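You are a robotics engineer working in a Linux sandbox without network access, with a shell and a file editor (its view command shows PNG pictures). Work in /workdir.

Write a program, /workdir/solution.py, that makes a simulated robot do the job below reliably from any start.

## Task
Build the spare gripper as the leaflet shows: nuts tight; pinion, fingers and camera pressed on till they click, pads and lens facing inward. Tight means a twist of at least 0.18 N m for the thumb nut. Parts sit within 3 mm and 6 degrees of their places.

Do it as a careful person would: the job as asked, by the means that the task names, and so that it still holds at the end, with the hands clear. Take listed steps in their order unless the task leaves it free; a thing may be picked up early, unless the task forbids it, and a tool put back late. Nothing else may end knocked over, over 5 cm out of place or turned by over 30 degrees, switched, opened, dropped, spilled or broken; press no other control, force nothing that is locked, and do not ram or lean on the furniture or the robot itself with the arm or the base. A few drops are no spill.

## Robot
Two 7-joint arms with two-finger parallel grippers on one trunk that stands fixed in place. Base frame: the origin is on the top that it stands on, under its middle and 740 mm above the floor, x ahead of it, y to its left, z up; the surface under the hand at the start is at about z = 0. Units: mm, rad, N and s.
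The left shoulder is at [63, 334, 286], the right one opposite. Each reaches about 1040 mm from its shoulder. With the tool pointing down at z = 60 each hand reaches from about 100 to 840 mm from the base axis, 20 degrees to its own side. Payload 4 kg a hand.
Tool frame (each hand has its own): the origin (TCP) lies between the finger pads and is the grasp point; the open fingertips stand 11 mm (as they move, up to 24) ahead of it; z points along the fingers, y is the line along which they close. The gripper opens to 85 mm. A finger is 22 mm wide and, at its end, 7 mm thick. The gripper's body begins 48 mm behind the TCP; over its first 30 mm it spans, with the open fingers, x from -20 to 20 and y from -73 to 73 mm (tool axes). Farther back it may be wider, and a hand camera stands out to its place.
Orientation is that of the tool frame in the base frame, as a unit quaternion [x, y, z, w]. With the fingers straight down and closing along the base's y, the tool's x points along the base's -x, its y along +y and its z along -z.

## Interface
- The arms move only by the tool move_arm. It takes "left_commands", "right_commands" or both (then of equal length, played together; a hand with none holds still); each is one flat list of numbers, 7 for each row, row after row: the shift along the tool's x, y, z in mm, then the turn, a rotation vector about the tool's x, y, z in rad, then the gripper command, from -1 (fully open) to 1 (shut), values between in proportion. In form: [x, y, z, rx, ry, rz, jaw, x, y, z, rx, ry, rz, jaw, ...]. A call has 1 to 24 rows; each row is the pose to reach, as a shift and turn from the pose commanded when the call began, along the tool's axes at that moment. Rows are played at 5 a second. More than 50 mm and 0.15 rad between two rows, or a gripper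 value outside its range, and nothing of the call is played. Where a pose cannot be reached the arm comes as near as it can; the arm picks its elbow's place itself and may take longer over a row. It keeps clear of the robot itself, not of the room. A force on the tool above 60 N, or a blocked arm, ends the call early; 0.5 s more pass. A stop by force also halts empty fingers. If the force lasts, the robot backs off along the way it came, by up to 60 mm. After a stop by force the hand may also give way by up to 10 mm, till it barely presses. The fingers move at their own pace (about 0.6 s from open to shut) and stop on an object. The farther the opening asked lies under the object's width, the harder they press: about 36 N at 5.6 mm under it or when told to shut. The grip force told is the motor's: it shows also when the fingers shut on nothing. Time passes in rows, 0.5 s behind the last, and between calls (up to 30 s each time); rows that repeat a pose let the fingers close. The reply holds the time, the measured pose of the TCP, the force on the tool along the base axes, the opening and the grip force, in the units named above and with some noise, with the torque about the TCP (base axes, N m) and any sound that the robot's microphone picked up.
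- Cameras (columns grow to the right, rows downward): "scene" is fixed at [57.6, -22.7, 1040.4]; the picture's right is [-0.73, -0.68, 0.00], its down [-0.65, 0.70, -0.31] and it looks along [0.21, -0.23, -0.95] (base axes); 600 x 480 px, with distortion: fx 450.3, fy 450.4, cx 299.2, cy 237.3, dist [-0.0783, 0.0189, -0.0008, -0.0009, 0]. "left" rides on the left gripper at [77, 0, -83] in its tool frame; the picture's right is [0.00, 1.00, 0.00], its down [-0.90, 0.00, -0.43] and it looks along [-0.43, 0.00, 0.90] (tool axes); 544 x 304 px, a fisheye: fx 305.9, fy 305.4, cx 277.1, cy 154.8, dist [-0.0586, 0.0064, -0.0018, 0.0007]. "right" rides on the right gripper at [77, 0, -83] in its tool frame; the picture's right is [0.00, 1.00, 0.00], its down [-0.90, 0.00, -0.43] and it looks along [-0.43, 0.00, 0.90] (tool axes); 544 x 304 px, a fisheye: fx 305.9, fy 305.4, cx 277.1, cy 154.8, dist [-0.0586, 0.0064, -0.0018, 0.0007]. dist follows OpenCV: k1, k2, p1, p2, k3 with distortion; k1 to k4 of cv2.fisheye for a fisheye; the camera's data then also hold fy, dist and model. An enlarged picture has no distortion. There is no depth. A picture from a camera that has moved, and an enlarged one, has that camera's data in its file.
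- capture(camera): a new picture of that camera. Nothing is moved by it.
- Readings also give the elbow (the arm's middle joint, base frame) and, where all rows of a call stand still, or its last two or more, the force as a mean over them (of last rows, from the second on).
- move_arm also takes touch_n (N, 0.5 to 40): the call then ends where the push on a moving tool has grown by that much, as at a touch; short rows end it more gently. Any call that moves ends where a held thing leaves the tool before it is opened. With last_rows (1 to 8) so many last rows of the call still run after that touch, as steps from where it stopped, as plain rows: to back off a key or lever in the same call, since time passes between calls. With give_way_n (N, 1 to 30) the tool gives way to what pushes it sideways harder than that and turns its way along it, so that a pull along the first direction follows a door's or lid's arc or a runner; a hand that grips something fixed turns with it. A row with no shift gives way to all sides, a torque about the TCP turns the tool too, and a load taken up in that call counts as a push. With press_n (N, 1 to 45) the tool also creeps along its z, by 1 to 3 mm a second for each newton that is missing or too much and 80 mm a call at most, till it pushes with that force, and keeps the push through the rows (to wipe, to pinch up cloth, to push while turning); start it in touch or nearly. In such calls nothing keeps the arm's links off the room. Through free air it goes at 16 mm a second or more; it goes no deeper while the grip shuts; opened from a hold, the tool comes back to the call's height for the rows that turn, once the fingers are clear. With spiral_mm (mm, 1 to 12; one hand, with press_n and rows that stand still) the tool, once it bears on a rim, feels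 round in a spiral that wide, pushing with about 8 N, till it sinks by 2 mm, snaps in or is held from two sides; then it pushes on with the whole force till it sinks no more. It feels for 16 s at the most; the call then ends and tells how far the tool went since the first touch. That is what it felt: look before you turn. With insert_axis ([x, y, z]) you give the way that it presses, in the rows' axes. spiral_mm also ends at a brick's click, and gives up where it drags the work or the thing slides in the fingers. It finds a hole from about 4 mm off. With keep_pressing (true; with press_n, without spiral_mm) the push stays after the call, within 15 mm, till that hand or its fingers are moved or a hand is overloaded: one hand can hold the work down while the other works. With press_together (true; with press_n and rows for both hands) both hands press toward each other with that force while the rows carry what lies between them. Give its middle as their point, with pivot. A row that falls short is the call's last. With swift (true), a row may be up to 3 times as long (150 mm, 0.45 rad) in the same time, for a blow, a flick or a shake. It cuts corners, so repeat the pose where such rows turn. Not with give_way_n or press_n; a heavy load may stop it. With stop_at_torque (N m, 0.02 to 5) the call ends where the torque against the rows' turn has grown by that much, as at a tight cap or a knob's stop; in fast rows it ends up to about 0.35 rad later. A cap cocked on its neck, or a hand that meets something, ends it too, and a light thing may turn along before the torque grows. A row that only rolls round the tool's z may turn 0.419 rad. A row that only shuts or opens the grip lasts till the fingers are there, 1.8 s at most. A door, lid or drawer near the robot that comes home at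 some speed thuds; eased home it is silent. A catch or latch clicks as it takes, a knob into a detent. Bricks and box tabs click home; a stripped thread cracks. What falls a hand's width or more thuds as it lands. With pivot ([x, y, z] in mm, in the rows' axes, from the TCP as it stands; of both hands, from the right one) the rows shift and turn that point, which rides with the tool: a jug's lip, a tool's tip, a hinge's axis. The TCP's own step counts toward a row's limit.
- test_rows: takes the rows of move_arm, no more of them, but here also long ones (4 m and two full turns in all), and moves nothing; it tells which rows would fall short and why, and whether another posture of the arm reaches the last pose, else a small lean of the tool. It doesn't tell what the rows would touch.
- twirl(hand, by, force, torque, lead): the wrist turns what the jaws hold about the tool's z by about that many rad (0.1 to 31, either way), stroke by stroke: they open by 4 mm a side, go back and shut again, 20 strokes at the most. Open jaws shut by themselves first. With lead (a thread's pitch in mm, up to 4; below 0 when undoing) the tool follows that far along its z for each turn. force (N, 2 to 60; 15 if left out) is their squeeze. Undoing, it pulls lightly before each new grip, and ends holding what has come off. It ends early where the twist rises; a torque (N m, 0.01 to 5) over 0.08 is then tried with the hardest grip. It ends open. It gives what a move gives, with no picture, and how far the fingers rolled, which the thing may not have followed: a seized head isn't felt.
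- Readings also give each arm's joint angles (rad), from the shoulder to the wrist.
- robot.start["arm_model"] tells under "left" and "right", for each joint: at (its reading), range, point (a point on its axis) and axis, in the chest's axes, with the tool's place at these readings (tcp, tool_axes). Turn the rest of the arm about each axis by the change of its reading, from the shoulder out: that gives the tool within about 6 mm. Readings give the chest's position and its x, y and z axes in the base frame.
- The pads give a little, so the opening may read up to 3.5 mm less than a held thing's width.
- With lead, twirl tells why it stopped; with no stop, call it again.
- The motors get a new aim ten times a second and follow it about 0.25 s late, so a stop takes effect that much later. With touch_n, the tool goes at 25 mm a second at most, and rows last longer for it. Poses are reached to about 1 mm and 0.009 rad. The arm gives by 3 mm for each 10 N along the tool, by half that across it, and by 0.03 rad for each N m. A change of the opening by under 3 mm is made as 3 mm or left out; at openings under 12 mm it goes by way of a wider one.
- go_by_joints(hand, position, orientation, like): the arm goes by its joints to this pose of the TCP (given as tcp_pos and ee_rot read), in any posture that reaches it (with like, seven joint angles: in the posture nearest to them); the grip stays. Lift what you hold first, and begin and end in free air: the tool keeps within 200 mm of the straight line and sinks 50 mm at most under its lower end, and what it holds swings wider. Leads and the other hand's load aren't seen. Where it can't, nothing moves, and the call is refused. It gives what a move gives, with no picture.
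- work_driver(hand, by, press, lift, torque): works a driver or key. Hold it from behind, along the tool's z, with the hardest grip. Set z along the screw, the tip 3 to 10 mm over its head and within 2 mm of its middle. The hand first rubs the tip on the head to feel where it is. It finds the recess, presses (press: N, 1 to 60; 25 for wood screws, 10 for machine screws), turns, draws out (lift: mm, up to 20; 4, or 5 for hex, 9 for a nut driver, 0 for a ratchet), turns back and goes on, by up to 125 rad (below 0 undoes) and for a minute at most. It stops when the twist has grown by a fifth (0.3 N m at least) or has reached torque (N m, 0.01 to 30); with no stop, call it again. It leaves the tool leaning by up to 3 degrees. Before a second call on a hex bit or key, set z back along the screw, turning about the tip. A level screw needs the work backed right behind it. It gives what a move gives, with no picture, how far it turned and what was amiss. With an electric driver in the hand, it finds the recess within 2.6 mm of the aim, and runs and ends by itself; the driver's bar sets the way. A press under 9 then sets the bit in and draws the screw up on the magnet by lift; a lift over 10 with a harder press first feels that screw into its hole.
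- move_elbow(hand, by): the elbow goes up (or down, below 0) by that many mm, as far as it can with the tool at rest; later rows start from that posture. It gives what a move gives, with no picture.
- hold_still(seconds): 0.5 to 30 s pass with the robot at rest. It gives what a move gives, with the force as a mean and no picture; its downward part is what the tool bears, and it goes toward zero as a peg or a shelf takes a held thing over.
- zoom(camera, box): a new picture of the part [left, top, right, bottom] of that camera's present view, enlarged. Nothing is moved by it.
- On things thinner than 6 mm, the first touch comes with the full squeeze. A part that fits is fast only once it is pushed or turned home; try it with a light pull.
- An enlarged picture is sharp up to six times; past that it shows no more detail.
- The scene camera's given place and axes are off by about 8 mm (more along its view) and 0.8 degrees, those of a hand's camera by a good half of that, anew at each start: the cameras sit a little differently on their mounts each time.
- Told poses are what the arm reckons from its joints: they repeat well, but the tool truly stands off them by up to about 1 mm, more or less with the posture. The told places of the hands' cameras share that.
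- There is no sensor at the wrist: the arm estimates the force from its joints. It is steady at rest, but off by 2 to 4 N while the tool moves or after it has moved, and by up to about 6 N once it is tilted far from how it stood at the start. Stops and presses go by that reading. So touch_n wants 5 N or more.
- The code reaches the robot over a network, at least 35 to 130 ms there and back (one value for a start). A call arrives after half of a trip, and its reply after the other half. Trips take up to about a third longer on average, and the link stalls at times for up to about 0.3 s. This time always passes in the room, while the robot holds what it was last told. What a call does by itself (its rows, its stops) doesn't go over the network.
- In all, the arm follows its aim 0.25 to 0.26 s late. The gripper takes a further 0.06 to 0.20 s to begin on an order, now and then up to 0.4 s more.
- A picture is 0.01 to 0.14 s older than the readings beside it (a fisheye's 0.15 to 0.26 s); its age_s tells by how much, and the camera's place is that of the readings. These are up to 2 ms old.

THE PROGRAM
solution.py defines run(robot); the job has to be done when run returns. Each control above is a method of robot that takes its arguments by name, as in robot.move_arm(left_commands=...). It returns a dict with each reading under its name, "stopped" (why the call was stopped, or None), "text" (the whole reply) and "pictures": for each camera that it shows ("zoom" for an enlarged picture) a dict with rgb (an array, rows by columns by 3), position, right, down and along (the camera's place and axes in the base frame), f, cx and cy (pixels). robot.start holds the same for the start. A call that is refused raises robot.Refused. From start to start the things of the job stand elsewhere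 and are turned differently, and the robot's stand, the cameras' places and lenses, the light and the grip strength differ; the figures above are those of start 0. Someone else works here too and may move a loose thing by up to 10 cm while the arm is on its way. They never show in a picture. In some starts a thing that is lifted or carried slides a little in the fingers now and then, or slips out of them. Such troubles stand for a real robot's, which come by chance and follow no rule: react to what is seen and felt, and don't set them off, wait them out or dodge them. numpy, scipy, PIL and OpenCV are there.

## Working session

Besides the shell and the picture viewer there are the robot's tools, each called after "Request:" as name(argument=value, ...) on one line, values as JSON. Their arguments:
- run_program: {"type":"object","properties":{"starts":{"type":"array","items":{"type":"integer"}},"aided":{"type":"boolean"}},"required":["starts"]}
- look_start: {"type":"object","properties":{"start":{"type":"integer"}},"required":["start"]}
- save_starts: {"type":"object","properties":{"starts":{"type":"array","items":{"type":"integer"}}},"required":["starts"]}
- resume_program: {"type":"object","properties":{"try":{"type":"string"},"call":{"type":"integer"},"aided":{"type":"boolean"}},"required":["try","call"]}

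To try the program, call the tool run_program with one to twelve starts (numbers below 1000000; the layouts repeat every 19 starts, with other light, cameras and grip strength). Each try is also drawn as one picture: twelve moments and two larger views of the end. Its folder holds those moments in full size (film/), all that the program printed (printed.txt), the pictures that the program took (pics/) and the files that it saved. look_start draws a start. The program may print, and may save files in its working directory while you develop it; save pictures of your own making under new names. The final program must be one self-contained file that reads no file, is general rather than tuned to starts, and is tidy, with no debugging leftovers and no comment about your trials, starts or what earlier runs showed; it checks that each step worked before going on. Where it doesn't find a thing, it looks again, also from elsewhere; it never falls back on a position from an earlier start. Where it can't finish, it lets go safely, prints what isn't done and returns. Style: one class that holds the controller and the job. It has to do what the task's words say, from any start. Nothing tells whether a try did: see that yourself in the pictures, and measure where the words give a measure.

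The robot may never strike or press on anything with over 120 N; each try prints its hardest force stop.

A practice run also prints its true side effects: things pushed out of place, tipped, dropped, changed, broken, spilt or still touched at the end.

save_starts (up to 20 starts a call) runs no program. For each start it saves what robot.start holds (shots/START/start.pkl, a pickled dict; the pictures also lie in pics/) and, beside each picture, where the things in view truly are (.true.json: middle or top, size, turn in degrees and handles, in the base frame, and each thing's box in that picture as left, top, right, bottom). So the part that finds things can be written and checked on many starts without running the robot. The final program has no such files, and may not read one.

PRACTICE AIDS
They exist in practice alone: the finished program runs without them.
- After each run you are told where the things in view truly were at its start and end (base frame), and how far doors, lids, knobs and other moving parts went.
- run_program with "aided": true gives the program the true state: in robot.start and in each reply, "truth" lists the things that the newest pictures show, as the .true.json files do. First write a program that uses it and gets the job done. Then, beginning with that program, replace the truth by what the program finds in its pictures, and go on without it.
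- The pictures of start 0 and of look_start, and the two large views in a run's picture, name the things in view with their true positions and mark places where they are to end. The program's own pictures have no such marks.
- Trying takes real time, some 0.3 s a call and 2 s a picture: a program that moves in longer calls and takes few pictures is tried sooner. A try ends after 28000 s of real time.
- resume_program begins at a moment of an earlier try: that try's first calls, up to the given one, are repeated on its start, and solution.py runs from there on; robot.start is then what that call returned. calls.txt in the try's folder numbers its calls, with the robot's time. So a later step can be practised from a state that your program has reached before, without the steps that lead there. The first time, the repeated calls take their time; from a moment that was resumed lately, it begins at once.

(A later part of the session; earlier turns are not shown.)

Request:
run_program(starts=[62,64,65,67,71,74,75,85,79,87,78,91], aided=true)

```text
start 62: the program ran to its end; ended at 1367 s after 765 calls; force stops 0; side effects: none; picture: runs/029_start62/film.png
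truly, at the start (base frame, mm): servo motor middle [225.0, -158.0, 29.0], turned -106.0 degrees; toothed rack middle [381.0, -181.0, 16.0], turned -80.0 degrees; toothed rack middle [359.0, -470.0, 17.0], turned -45.0 degrees; slotted cover middle [267.0, -669.0, 21.0], turned -98.0 degrees; camera bracket middle [207.0, -710.0, 47.0], turned -90.0 degrees; thumb nut middle [378.0, -322.0, 8.0], turned -86.0 degrees; gripper finger middle [-4.0, -667.0, 10.0], turned -7.0 degrees; thumb nut middle [22.0, -503.0, 8.0], turned -150.0 degrees; gripper finger middle [172.0, -303.0, 16.0], turned 154.0 degrees; brass pinion middle [59.0, -413.0, 5.0], turned -27.0 degrees; wrist camera middle [376.0, -590.0, 15.0], turned -91.0 degrees; stand leaflet middle [641.0, 150.0, 133.0], turned -90.0 degrees; hexagon plug middle [251.0, -2.0, 18.0], turned -90.0 degrees; small peg board middle [212.0, -109.0, 79.0], turned 180.0 degrees; hexagon plug middle [251.0, -62.0, 18.0], turned -90.0 degrees; gripper housing middle [199.0, -470.0, 47.0], turned -90.0 degrees
truly, at the end (base frame, mm): servo motor middle [187.0, -469.0, 47.0], turned 90.0 degrees; toothed rack middle [178.0, -470.0, 78.0], turned -90.0 degrees; toothed rack middle [195.0, -472.0, 78.0], turned 90.0 degrees; slotted cover middle [187.0, -471.0, 75.0], turned -90.0 degrees; camera bracket middle [247.0, -470.0, 59.0], turned -90.0 degrees; thumb nut middle [187.0, -396.0, 85.0], turned -118.0 degrees; gripper finger middle [187.0, -437.0, 112.0], turned -90.0 degrees; thumb nut middle [187.0, -544.0, 85.0], turned -174.0 degrees; gripper finger middle [187.0, -505.0, 112.0], turned 90.0 degrees; brass pinion middle [187.0, -469.0, 67.0], turned -25.0 degrees; wrist camera middle [245.0, -470.0, 101.0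], turned -90.0 degrees; stand gusset middle [262.0, 415.0, 59.0], turned -90.0 degrees; stand upright middle [215.0, 363.0, 13.0], turned -90.0 degrees; stand upright middle [210.0, 304.0, 13.0], turned -90.0 degrees; stand gusset middle [152.0, 415.0, 59.0], turned -90.0 degrees
#765 The gripper is built.

start 64: the program ran to its end; ended at 1349 s after 743 calls; force stops 0; side effects: none; picture: runs/029_start64/film.png
truly, at the start (base frame, mm): servo motor middle [317.0, -442.0, 29.0], turned 40.0 degrees; toothed rack middle [364.0, -247.0, 16.0], turned 148.0 degrees; toothed rack middle [225.0, -258.0, 22.0], turned -118.0 degrees; slotted cover middle [284.0, -625.0, 21.0], turned -89.0 degrees; camera bracket middle [207.0, -660.0, 47.0], turned -90.0 degrees; thumb nut middle [107.0, -229.0, 14.0], turned 151.0 degrees; gripper finger middle [3.0, -472.0, 10.0], turned 2.0 degrees; thumb nut middle [429.0, -118.0, 8.0], turned 94.0 degrees; gripper finger middle [370.0, -585.0, 10.0], turned 126.0 degrees; brass pinion middle [378.0, -450.0, 5.0], turned -160.0 degrees; wrist camera middle [195.0, -776.0, 15.0], turned -124.0 degrees; small peg board middle [212.0, -59.0, 79.0], turned 180.0 degrees; stand leaflet middle [641.0, 200.0, 133.0], turned -90.0 degrees; hexagon plug middle [251.0, -12.0, 18.0], turned -90.0 degrees; hexagon plug middle [251.0, 48.0, 18.0], turned -90.0 degrees; gripper housing middle [199.0, -420.0, 47.0], turned -90.0 degrees
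truly, at the end (base frame, mm): servo motor middle [187.0, -419.0, 47.0], turned -90.0 degrees; toothed rack middle [178.0, -420.0, 78.0], turned -90.0 degrees; toothed rack middle [196.0, -420.0, 78.0], turned 90.0 degrees; slotted cover middle [187.0, -419.0, 75.0], turned -91.0 degrees; camera bracket middle [247.0, -420.0, 59.0], turned -90.0 degrees; thumb nut middle [187.0, -346.0, 85.0], turned 123.0 degrees; gripper finger middle [187.0, -387.0, 112.0], turned -90.0 degrees; thumb nut middle [187.0, -494.0, 85.0], turned 59.0 degrees; gripper finger middle [187.0, -453.0, 112.0], turned 90.0 degrees; wrist camera middle [250.0, -420.0, 101.0], turned 90.0 degrees; stand gusset middle [262.0, 465.0, 59.0], turned -90.0 degrees; stand upright middle [210.0, 354.0, 13.0], turned -90.0 degrees; stand upright middle [215.0, 413.0, 13.0], turned -90.0 degrees; stand foot middle [196.0, 200.0, 21.0], turned -90.0 degrees
#743 The gripper is built.

start 65: the program ran to its end; ended at 1495 s after 797 calls; force stops 0; side effects: none; picture: runs/029_start65/film.png
truly, at the start (base frame, mm): servo motor middle [436.0, 28.0, 23.0], turned 92.0 degrees; toothed rack middle [411.0, -234.0, 16.0], turned -66.0 degrees; toothed rack middle [350.0, -46.0, 22.0], turned 88.0 degrees; slotted cover middle [324.0, -274.0, 21.0], turned -91.0 degrees; camera bracket middle [257.0, -310.0, 47.0], turned -90.0 degrees; thumb nut middle [412.0, -47.0, 8.0], turned -117.0 degrees; gripper finger middle [67.0, -213.0, 10.0], turned 167.0 degrees; thumb nut middle [143.0, 57.0, 11.0], turned 125.0 degrees; gripper finger middle [41.0, -109.0, 10.0], turned -24.0 degrees; brass pinion middle [175.0, 223.0, 10.0], turned -5.0 degrees; wrist camera middle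 [121.0, -162.0, 15.0], turned -64.0 degrees; gripper leaflet middle [594.0, 23.0, 133.0], turned -98.0 degrees; gripper housing middle [249.0, -70.0, 47.0], turned -90.0 degrees
truly, at the end (base frame, mm): servo motor middle [236.0, -70.0, 47.0], turned 90.0 degrees; toothed rack middle [245.0, -71.0, 78.0], turned 90.0 degrees; toothed rack middle [229.0, -69.0, 78.0], turned -89.0 degrees; slotted cover middle [237.0, -71.0, 75.0], turned -90.0 degrees; camera bracket middle [297.0, -70.0, 59.0], turned -90.0 degrees; thumb nut middle [237.0, 4.0, 85.0], turned -152.0 degrees; gripper finger middle [236.0, -35.0, 112.0], turned -90.0 degrees; thumb nut middle [237.0, -144.0, 85.0], turned 90.0 degrees; gripper finger middle [237.0, -104.0, 112.0], turned 90.0 degrees; wrist camera middle [294.0, -70.0, 101.0], turned -90.0 degrees; small peg board middle [262.0, 291.0, 79.0], turned 180.0 degrees; stand foot middle [246.0, 550.0, 21.0], turned -90.0 degrees; hexagon plug middle [211.0, 398.0, 18.0], turned -90.0 degrees; hexagon plug middle [301.0, 398.0, 18.0], turned -90.0 degrees; hexagon plug middle [211.0, 338.0, 18.0], turned -90.0 degrees; hexagon plug middle [301.0, 338.0, 18.0], turned -90.0 degrees
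#103 pinion: the jaws did not close on the pinion as planned
#797 The gripper is built.

start 67: the program ran to its end; ended at 1381 s after 778 calls; force stops 0; side effects: none; picture: runs/029_start67/film.png
truly, at the start (base frame, mm): servo motor middle [256.0, 54.0, 23.0], turned -147.0 degrees; toothed rack middle [24.0, -101.0, 21.0], turned 37.0 degrees; toothed rack middle [133.0, 122.0, 22.0], turned 51.0 degrees; slotted cover middle [434.0, -236.0, 21.0], turned -45.0 degrees; camera bracket middle [401.0, -320.0, 47.0], turned -45.0 degrees; thumb nut middle [-32.0, -197.0, 8.0], turned -104.0 degrees; gripper finger middle [200.0, -263.0, 16.0], turned 4.0 degrees; thumb nut middle [62.0, -242.0, 8.0], turned -139.0 degrees; gripper finger middle [361.0, -367.0, 16.0], turned 89.0 degrees; brass pinion middle [-66.0, -58.0, 5.0], turned 69.0 degrees; wrist camera middle [309.0, -98.0, 21.0], turned -84.0 degrees; gripper leaflet middle [445.0, 88.0, 133.0], turned -42.0 degrees; gripper housing middle [226.0, -156.0, 47.0], turned -45.0 degrees
truly, at the end (base frame, mm): servo motor middle [217.0, -165.0, 47.0], turned 135.0 degrees; toothed rack middle [211.0, -170.0, 78.0], turned -45.0 degrees; toothed rack middle [222.0, -158.0, 78.0], turned 135.0 degrees; slotted cover middle [217.0, -164.0, 75.0], turned -45.0 degrees; camera bracket middle [259.0, -122.0, 59.0], turned -45.0 degrees; thumb nut middle [165.0, -112.0, 85.0], turned -133.0 degrees; gripper finger middle [240.0, -188.0, 112.0], turned 135.0 degrees; thumb nut middle [269.0, -217.0, 85.0], turned 167.0 degrees; gripper finger middle [193.0, -140.0, 112.0], turned -45.0 degrees; wrist camera middle [257.0, -124.0, 101.0], turned -45.0 degrees; stand leaflet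 middle [100.0, 594.0, 133.0], turned -45.0 degrees
#778 The gripper is built.

start 71: the program ran to its end; ended at 1291 s after 753 calls; force stops 0; side effects: none; picture: runs/029_start71/film.png
truly, at the start (base frame, mm): servo motor middle [466.0, -159.0, 23.0], turned -30.0 degrees; toothed rack middle [452.0, 55.0, 16.0], turned -4.0 degrees; toothed rack middle [443.0, 207.0, 16.0], turned -65.0 degrees; slotted cover middle [313.0, -260.0, 21.0], turned -90.0 degrees; camera bracket middle [257.0, -310.0, 47.0], turned -90.0 degrees; thumb nut middle [401.0, -43.0, 8.0], turned 89.0 degrees; gripper finger middle [200.0, -392.0, 10.0], turned -164.0 degrees; thumb nut middle [57.0, 123.0, 8.0], turned 83.0 degrees; gripper finger middle [147.0, -149.0, 15.0], turned 14.0 degrees; brass pinion middle [77.0, -70.0, 5.0], turned -143.0 degrees; wrist camera middle [226.0, -250.0, 21.0], turned 56.0 degrees; gripper leaflet middle [617.0, -129.0, 133.0], turned -90.0 degrees; gripper housing middle [249.0, -70.0, 47.0], turned -90.0 degrees
truly, at the end (base frame, mm): servo motor middle [238.0, -70.0, 47.0], turned -90.0 degrees; toothed rack middle [229.0, -70.0, 78.0], turned -90.0 degrees; toothed rack middle [246.0, -72.0, 78.0], turned 90.0 degrees; slotted cover middle [237.0, -70.0, 75.0], turned -90.0 degrees; camera bracket middle [297.0, -70.0, 59.0], turned -90.0 degrees; thumb nut middle [237.0, -144.0, 85.0], turned 60.0 degrees; gripper finger middle [238.0, -105.0, 112.0], turned 90.0 degrees; thumb nut middle [237.0, 4.0, 85.0], turned 59.0 degrees; gripper finger middle [238.0, -36.0, 112.0], turned -90.0 degrees; wrist camera middle [295.0, -70.0, 101.0], turned -90.0 degrees; small peg board middle [262.0,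 291.0, 79.0], turned 180.0 degrees; stand foot middle [246.0, 550.0, 21.0], turned -90.0 degrees; hexagon plug middle [211.0, 398.0, 18.0], turned -90.0 degrees; hexagon plug middle [301.0, 398.0, 18.0], turned -90.0 degrees; hexagon plug middle [211.0, 338.0, 18.0], turned -90.0 degrees; hexagon plug middle [301.0, 338.0, 18.0], turned -90.0 degrees
#753 The gripper is built.

start 74: the program ran to its end; ended at 1450 s after 854 calls; force stops 0; side effects: none; picture: runs/029_start74/film.png
truly, at the start (base frame, mm): servo motor middle [254.0, 83.0, 23.0], turned 162.0 degrees; toothed rack middle [154.0, 119.0, 19.0], turned -12.0 degrees; toothed rack middle [66.0, 179.0, 22.0], turned 13.0 degrees; slotted cover middle [351.0, -176.0, 21.0], turned -49.0 degrees; camera bracket middle [330.0, -250.0, 47.0], turned -45.0 degrees; thumb nut middle [88.0, 79.0, 14.0], turned 133.0 degrees; gripper finger middle [422.0, -60.0, 10.0], turned -173.0 degrees; thumb nut middle [-125.0, -22.0, 8.0], turned 145.0 degrees; gripper finger middle [203.0, 2.0, 16.0], turned -152.0 degrees; brass pinion middle [-51.0, 136.0, 7.0], turned -68.0 degrees; wrist camera middle [198.0, -252.0, 21.0], turned -86.0 degrees; gripper leaflet middle [519.0, 134.0, 133.0], turned -41.0 degrees; gripper housing middle [155.0, -85.0, 47.0], turned -45.0 degrees
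truly, at the end (base frame, mm): servo motor middle [146.0, -93.0, 47.0], turned 135.0 degrees; toothed rack middle [141.0, -100.0, 78.0], turned -45.0 degrees; slotted cover middle [148.0, -94.0, 75.0], turned -45.0 degrees; camera bracket middle [189.0, -52.0, 59.0], turned -45.0 degrees; thumb nut middle [94.0, -41.0, 85.0], turned 79.0 degrees; gripper finger middle [170.0, -117.0, 112.0], turned 135.0 degrees; thumb nut middle [199.0, -146.0, 85.0], turned 110.0 degrees; gripper finger middle [124.0, -71.0, 112.0], turned -45.0 degrees; wrist camera middle [187.0, -54.0, 101.0], turned -45.0 degrees; stand foot middle [-286.0, 351.0, 21.0], turned -45.0 degrees; stand leaflet middle [29.0, 665.0, 133.0], turned -45.0 degrees; stand upright middle [-385.0, 469.0, 13.0], turned -45.0 degrees
#68 motor: the motor is not where it was
#854 The gripper is built.

start 75: the program ran to its end; ended at 1368 s after 798 calls; force stops 0; side effects: none; picture: runs/029_start75/film.png
truly, at the start (base frame, mm): servo motor middle [62.0, -83.0, 27.0], turned 169.0 degrees; toothed rack middle [110.0, 167.0, 22.0], turned 145.0 degrees; toothed rack middle [251.0, 167.0, 16.0], turned -9.0 degrees; slotted cover middle [422.0, -158.0, 21.0], turned -45.0 degrees; camera bracket middle [401.0, -250.0, 47.0], turned -45.0 degrees; thumb nut middle [303.0, 94.0, 8.0], turned -115.0 degrees; gripper finger middle [305.0, -1.0, 16.0], turned 110.0 degrees; thumb nut middle [74.0, 75.0, 14.0], turned -174.0 degrees; gripper finger middle [159.0, 52.0, 16.0], turned -22.0 degrees; brass pinion middle [158.0, -159.0, 10.0], turned -121.0 degrees; wrist camera middle [183.0, -302.0, 15.0], turned 152.0 degrees; gripper leaflet middle [428.0, 273.0, 133.0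], turned -53.0 degrees; gripper housing middle [226.0, -85.0, 47.0], turned -45.0 degrees
truly, at the end (base frame, mm): servo motor middle [217.0, -95.0, 47.0], turned 135.0 degrees; toothed rack middle [222.0, -88.0, 78.0], turned 135.0 degrees; toothed rack middle [211.0, -100.0, 78.0], turned -45.0 degrees; slotted cover middle [216.0, -94.0, 75.0], turned -45.0 degrees; camera bracket middle [259.0, -52.0, 59.0], turned -45.0 degrees; thumb nut middle [269.0, -147.0, 85.0], turned -133.0 degrees; gripper finger middle [240.0, -118.0, 112.0], turned 135.0 degrees; thumb nut middle [165.0, -42.0, 85.0], turned 165.0 degrees; gripper finger middle [193.0, -70.0, 112.0], turned -45.0 degrees; wrist camera middle [258.0, -54.0, 101.0], turned -45.0 degrees; stand leaflet middle [100.0, 665.0, 133.0], turned -45.0 degrees
#110 pinion: the pinion is not where it was
#798 The gripper is built.

start 85: the program ran to its end; ended at 1329 s after 752 calls; force stops 0; side effects: none; picture: runs/029_start85/film.png
truly, at the start (base frame, mm): servo motor middle [256.0, 198.0, 23.0], turned -152.0 degrees; toothed rack middle [457.0, 13.0, 16.0], turned -40.0 degrees; toothed rack middle [155.0, 206.0, 19.0], turned 106.0 degrees; slotted cover middle [422.0, -158.0, 21.0], turned -45.0 degrees; camera bracket middle [401.0, -250.0, 47.0], turned -45.0 degrees; thumb nut middle [91.0, -161.0, 8.0], turned -52.0 degrees; gripper finger middle [339.0, 47.0, 10.0], turned -113.0 degrees; thumb nut middle [98.0, 38.0, 14.0], turned 46.0 degrees; gripper finger middle [545.0, -97.0, 10.0], turned 50.0 degrees; brass pinion middle [-28.0, 87.0, 8.0], turned -69.0 degrees; wrist camera middle [527.0, -279.0, 15.0], turned -48.0 degrees; gripper leaflet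 middle [476.0, 211.0, 133.0], turned -41.0 degrees; gripper housing middle [226.0, -85.0, 47.0], turned -45.0 degrees
truly, at the end (base frame, mm): servo motor middle [217.0, -94.0, 47.0], turned 135.0 degrees; toothed rack middle [211.0, -99.0, 78.0], turned -45.0 degrees; toothed rack middle [223.0, -88.0, 78.0], turned 135.0 degrees; slotted cover middle [216.0, -94.0, 75.0], turned -45.0 degrees; camera bracket middle [259.0, -51.0, 59.0], turned -45.0 degrees; thumb nut middle [165.0, -42.0, 85.0], turned -72.0 degrees; gripper finger middle [241.0, -118.0, 112.0], turned 135.0 degrees; thumb nut middle [269.0, -146.0, 85.0], turned 18.0 degrees; gripper finger middle [193.0, -70.0, 112.0], turned -46.0 degrees; wrist camera middle [258.0, -53.0, 101.0], turned -46.0 degrees; stand leaflet middle [99.0, 665.0, 133.0], turned -45.0 degrees
#752 The gripper is built.

start 79: the program ran to its end; ended at 1922 s after 1003 calls; force stops 0; side effects: none; picture: runs/029_start79/film.png
truly, at the start (base frame, mm): servo motor middle [403.0, -278.0, 23.0], turned 96.0 degrees; toothed rack middle [-26.0, -158.0, 16.0], turned -25.0 degrees; toothed rack middle [360.0, -471.0, 19.0], turned -27.0 degrees; slotted cover middle [287.0, -610.0, 21.0], turned -90.0 degrees; camera bracket middle [207.0, -660.0, 47.0], turned -90.0 degrees; thumb nut middle [-29.0, -322.0, 8.0], turned -178.0 degrees; gripper finger middle [282.0, -732.0, 10.0], turned -133.0 degrees; thumb nut middle [262.0, -240.0, 14.0], turned 172.0 degrees; gripper finger middle [306.0, -342.0, 16.0], turned -121.0 degrees; brass pinion middle [332.0, -402.0, 8.0], turned 150.0 degrees; wrist camera middle [433.0, -608.0, 15.0], turned 49.0 degrees; stand leaflet middle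 [641.0, 200.0, 133.0], turned -90.0 degrees; gripper leaflet middle [564.0, -320.0, 133.0], turned -84.0 degrees; small peg board middle [212.0, -59.0, 79.0], turned 180.0 degrees; hexagon plug middle [251.0, -12.0, 18.0], turned -90.0 degrees; hexagon plug middle [251.0, 48.0, 18.0], turned -90.0 degrees
truly, at the end (base frame, mm): servo motor middle [187.0, -420.0, 47.0], turned 90.0 degrees; toothed rack middle [196.0, -418.0, 78.0], turned 90.0 degrees; toothed rack middle [179.0, -419.0, 78.0], turned -90.0 degrees; slotted cover middle [187.0, -419.0, 75.0], turned -91.0 degrees; camera bracket middle [247.0, -420.0, 59.0], turned -90.0 degrees; thumb nut middle [187.0, -494.0, 85.0], turned 148.0 degrees; gripper finger middle [187.0, -385.0, 112.0], turned -90.0 degrees; thumb nut middle [187.0, -346.0, 85.0], turned 148.0 degrees; gripper finger middle [187.0, -452.0, 112.0], turned 90.0 degrees; wrist camera middle [245.0, -420.0, 101.0], turned -90.0 degrees; stand upright middle [210.0, 354.0, 13.0], turned -90.0 degrees; stand upright middle [215.0, 413.0, 13.0], turned -90.0 degrees; stand foot middle [196.0, 200.0, 21.0], turned -90.0 degrees
#108 pinion: the pinion did not come up with the hand
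#129 pinion: the hand met something on its way down to the pinion
#149 pinion: the hand met something on its way down to the pinion
#651 first finger: the left arm was stopped on its way: stopped (left hand): the held thing left the tool; the commanded pose is now the measured one
#814 second finger: the right arm was stopped on its way: stopped (right hand): the held thing left the tool; the commanded pose is now the measured one
#871 second finger: the right arm was stopped on its way: stopped (right hand): the held thing left the tool; the commanded pose is now the measured one
#1003 The gripper is built.

start 87: the program ran to its end; ended at 1436 s after 773 calls; force stops 0; side effects: none; picture: runs/029_start87/film.png
truly, at the start (base frame, mm): servo motor middle [172.0, -207.0, 27.0], turned -147.0 degrees; toothed rack middle [10.0, -216.0, 16.0], turned 132.0 degrees; toothed rack middle [271.0, -222.0, 20.0], turned -173.0 degrees; slotted cover middle [287.0, -710.0, 21.0], turned -90.0 degrees; camera bracket middle [207.0, -760.0, 47.0], turned -90.0 degrees; thumb nut middle [43.0, -435.0, 8.0], turned 123.0 degrees; gripper finger middle [31.0, -557.0, 10.0], turned -90.0 degrees; thumb nut middle [-32.0, -459.0, 8.0], turned 100.0 degrees; gripper finger middle [321.0, -551.0, 15.0], turned 95.0 degrees; brass pinion middle [387.0, -425.0, 5.0], turned 113.0 degrees; wrist camera middle [334.0, -480.0, 19.0], turned 130.0 degrees; stand leaflet middle [641.0, 100.0, 133.0], turned -90.0 degrees; small peg board middle [212.0, -159.0, 79.0], turned 180.0 degrees; hexagon plug middle [251.0, -52.0, 18.0], turned -90.0 degrees; gripper housing middle [199.0, -520.0, 47.0], turned -90.0 degrees; hexagon plug middle [251.0, -112.0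, 18.0], turned -90.0 degrees
truly, at the end (base frame, mm): servo motor middle [187.0, -520.0, 47.0], turned 90.0 degrees; toothed rack middle [179.0, -520.0, 78.0], turned -90.0 degrees; toothed rack middle [195.0, -522.0, 78.0], turned 90.0 degrees; slotted cover middle [188.0, -521.0, 75.0], turned -90.0 degrees; camera bracket middle [247.0, -521.0, 59.0], turned -90.0 degrees; thumb nut middle [187.0, -594.0, 85.0], turned 92.0 degrees; gripper finger middle [187.0, -487.0, 112.0], turned -89.0 degrees; thumb nut middle [187.0, -446.0, 85.0], turned 123.0 degrees; gripper finger middle [187.0, -555.0, 112.0], turned 90.0 degrees; brass pinion middle [187.0, -520.0, 67.0], turned 100.0 degrees; wrist camera middle [244.0, -521.0, 101.0], turned -90.0 degrees; stand gusset middle [262.0, 365.0, 59.0], turned -90.0 degrees; stand gusset middle [152.0, 365.0, 59.0], turned -90.0 degrees; stand upright middle [215.0, 313.0, 13.0], turned -90.0 degrees; stand upright middle [210.0, 254.0, 13.0], turned -90.0 degrees
#773 The gripper is built.

start 78: the program ran to its end; ended at 1334 s after 787 calls; force stops 0; side effects: none; picture: runs/029_start78/film.png
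truly, at the start (base frame, mm): servo motor middle [100.0, -232.0, 23.0], turned 147.0 degrees; toothed rack middle [316.0, 107.0, 16.0], turned 91.0 degrees; toothed rack middle [218.0, 174.0, 16.0], turned -96.0 degrees; slotted cover middle [422.0, -158.0, 21.0], turned -45.0 degrees; camera bracket middle [401.0, -250.0, 47.0], turned -45.0 degrees; thumb nut middle [150.0, -182.0, 8.0], turned 61.0 degrees; gripper finger middle [322.0, -285.0, 16.0], turned -3.0 degrees; thumb nut middle [10.0, 146.0, 8.0], turned -11.0 degrees; gripper finger middle [465.0, -85.0, 10.0], turned 176.0 degrees; brass pinion middle [289.0, 19.0, 11.0], turned -20.0 degrees; wrist camera middle [506.0, -276.0, 15.0], turned 175.0 degrees; gripper leaflet middle [474.0, 189.0, 133.0], turned -49.0 degrees; gripper housing middle [226.0, -85.0, 47.0], turned -45.0 degrees
truly, at the end (base frame, mm): servo motor middle [217.0, -94.0, 47.0], turned 135.0 degrees; toothed rack middle [223.0, -88.0, 78.0], turned 135.0 degrees; toothed rack middle [211.0, -99.0, 78.0], turned -45.0 degrees; slotted cover middle [218.0, -94.0, 75.0], turned -45.0 degrees; camera bracket middle [259.0, -52.0, 59.0], turned -45.0 degrees; thumb nut middle [269.0, -146.0, 85.0], turned 43.0 degrees; gripper finger middle [193.0, -70.0, 112.0], turned -44.0 degrees; thumb nut middle [165.0, -42.0, 85.0], turned -49.0 degrees; gripper finger middle [241.0, -118.0, 112.0], turned 136.0 degrees; wrist camera middle [258.0, -53.0, 101.0], turned -45.0 degrees; stand leaflet middle [100.0, 665.0, 133.0], turned -45.0 degrees
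#787 The gripper is built.

start 91: the program ran to its end; ended at 1474 s after 839 calls; force stops 0; side effects: none; picture: runs/029_start91/film.png
truly, at the start (base frame, mm): servo motor middle [70.0, 196.0, 29.0], turned -50.0 degrees; toothed rack middle [168.0, 185.0, 20.0], turned -128.0 degrees; toothed rack middle [160.0, -202.0, 20.0], turned 74.0 degrees; slotted cover middle [417.0, -178.0, 21.0], turned -46.0 degrees; camera bracket middle [401.0, -250.0, 47.0], turned -45.0 degrees; thumb nut middle [120.0, 56.0, 14.0], turned -141.0 degrees; gripper finger middle [272.0, 81.0, 13.0], turned 166.0 degrees; thumb nut middle [56.0, 93.0, 14.0], turned 142.0 degrees; gripper finger middle [196.0, 71.0, 16.0], turned -168.0 degrees; brass pinion middle [12.0, 125.0, 8.0], turned -118.0 degrees; wrist camera middle [494.0, -304.0, 15.0], turned -36.0 degrees; gripper leaflet middle [544.0, 127.0, 133.0], turned -37.0 degrees; gripper housing middle [226.0, -85.0, 47.0], turned -45.0 degrees
truly, at the end (base frame, mm): servo motor middle [217.0, -94.0, 47.0], turned -45.0 degrees; toothed rack middle [223.0, -88.0, 78.0], turned 135.0 degrees; toothed rack middle [211.0, -99.0, 78.0], turned -45.0 degrees; slotted cover middle [217.0, -93.0, 75.0], turned -45.0 degrees; camera bracket middle [260.0, -51.0, 59.0], turned -45.0 degrees; thumb nut middle [269.0, -146.0, 85.0], turned -167.0 degrees; gripper finger middle [241.0, -117.0, 112.0], turned 135.0 degrees; thumb nut middle [165.0, -42.0, 85.0], turned 104.0 degrees; gripper finger middle [193.0, -70.0, 112.0], turned -45.0 degrees; brass pinion middle [217.0, -94.0, 67.0], turned -104.0 degrees; wrist camera middle [258.0, -53.0, 101.0], turned -45.0 degrees; stand leaflet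 middle [100.0, 665.0, 133.0], turned -45.0 degrees
#315 first nut: the jaws did not close on the nut as planned
#839 The gripper is built.
```

```bash
cd /workdir; ls; ls runs | tail -15; wc -l src/*.py solution.py; grep -n -i -E "camera" runs/029_start64/log.txt | cut -c1-260 | head -60
```

```text
dev
pics
runs
shots
solution.py
src
start0
027_start72
027_start73
028_start57
029_start62
029_start64
029_start65
029_start67
029_start71
029_start74
029_start75
029_start78
029_start79
029_start85
029_start87
029_start91
   155 src/a_geom.py
   175 src/b_models.py
   235 src/c_vision.py
   225 src/cc_find.py
   102 src/d_arm.py
   497 src/e_job.py
   151 src/ef_look.py
   386 src/f_work.py
  2071 solution.py
  3997 total
29:ident 4 [ 19. 139.  15.] ['motor', 'cover', 'camera'] motor 0.88/101 camera 0.82/56 camera 0.82/56 TRUE [-1.6 -0.   1.8] tilt 0 cpu 1.61
32:ident 7 [-180.  169.   15.] ['motor', 'rack', 'cover', 'nut', 'camera'] rack 0.71/53 rack 0.57/12 nut 0.64/6 TRUE [ 0.6  3.5 -4.1] tilt 0 cpu 2.03
34:ident 9 [  45. -160.   15.] ['motor', 'cover', 'camera'] cover -1.21/-0 cover -1.21/-0 cover -1.21/-0 TRUE [ 304.9 -263.9    3.5] tilt 0 cpu 0.93
38:ident 11 [-170.   33.   15.] ['rack', 'nut', 'camera'] rack 0.81/133 rack 0.47/-12 nut 0.34/-23 TRUE [-0.2  0.2 -0.8] tilt 0 cpu 1.18
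39:ident 12 [-302.  244.   15.] ['motor', 'rack', 'cover', 'nut', 'camera'] nut 0.96/41 nut 0.56/9 camera 0.23/-16 TRUE [-0.8  0.6 -0.7] tilt 0 cpu 1.83
44:ident 15 [361.  12.  15.] ['motor', 'rack', 'cover', 'nut', 'camera'] camera 0.47/-8 camera 0.40/-24 nut 0.22/-33 TRUE [ -7.4  -5.  -10. ] tilt 0 cpu 2.40
46:ident 17 [175. 199.  15.] ['motor', 'cover', 'nut', 'camera'] nut 0.44/-6 nut 0.42/-7 camera 0.34/-28 TRUE [-270.5  372.5   -1.8] tilt 0 cpu 2.04
51:ident 19 [-185.  205.   15.] ['motor', 'rack', 'cover', 'nut', 'camera'] rack 0.80/75 cover -1.16/-0 cover -1.20/-0 TRUE [ 0.1 -0.1 -0.4] tilt 0 cpu 1.45
59:ident 22 [362.  13.  15.] ['motor', 'rack', 'cover', 'nut', 'camera'] camera 0.78/58 camera 0.59/19 cover -1.20/-0 TRUE [-3.7  4.2 -0.6] tilt 0 cpu 1.87
754:===== camera 1261.60
760:ident 113 [365.  20.  17.] ['camera'] camera 0.53/14 camera 0.50/1 TRUE [ 1.2 -0.5  6.1] tilt 0 cpu 1.10
761:fit 114 camera share 0.74 len 443 change [ 0.01  0.4  -0.39  0.09  0.36  0.1 ]
762:LOCATED camera [359.68  12.42  15.74] tilt 1 TRUE [-3.5  3.9 -0.2] tilt 0
768:fit 115 camera share 0.78 len 193 change [ 0.13 -0.88  0.04 -0.03 -0.04 -0.14]
805:CHECK 121 camera [0.16 0.68 0.  ] tilt 0.5 share 0.81 clicked True TRUE [ 5.1  1.  -0.9] tilt 0
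806:SAVED camera call 740
808:FINAL motor [-1.   0.4  0.9]/0 pinion [-1.   0.4  1.2]/0 1rack [ 0.  -0.3  1. ]/0 2rack [0.1 1.2 1. ]/0 cover [-1.   0.4  1.6]/0 1nut [-0.   0.6  1. ]/0 2nut [0.2 0.3 1.1]/0 1finger [0.7 0.4 1.3]/0 2finger [-0.5  0.5  1.2]/0 bracket [-0.1  0.3  0.5]/0 came
```

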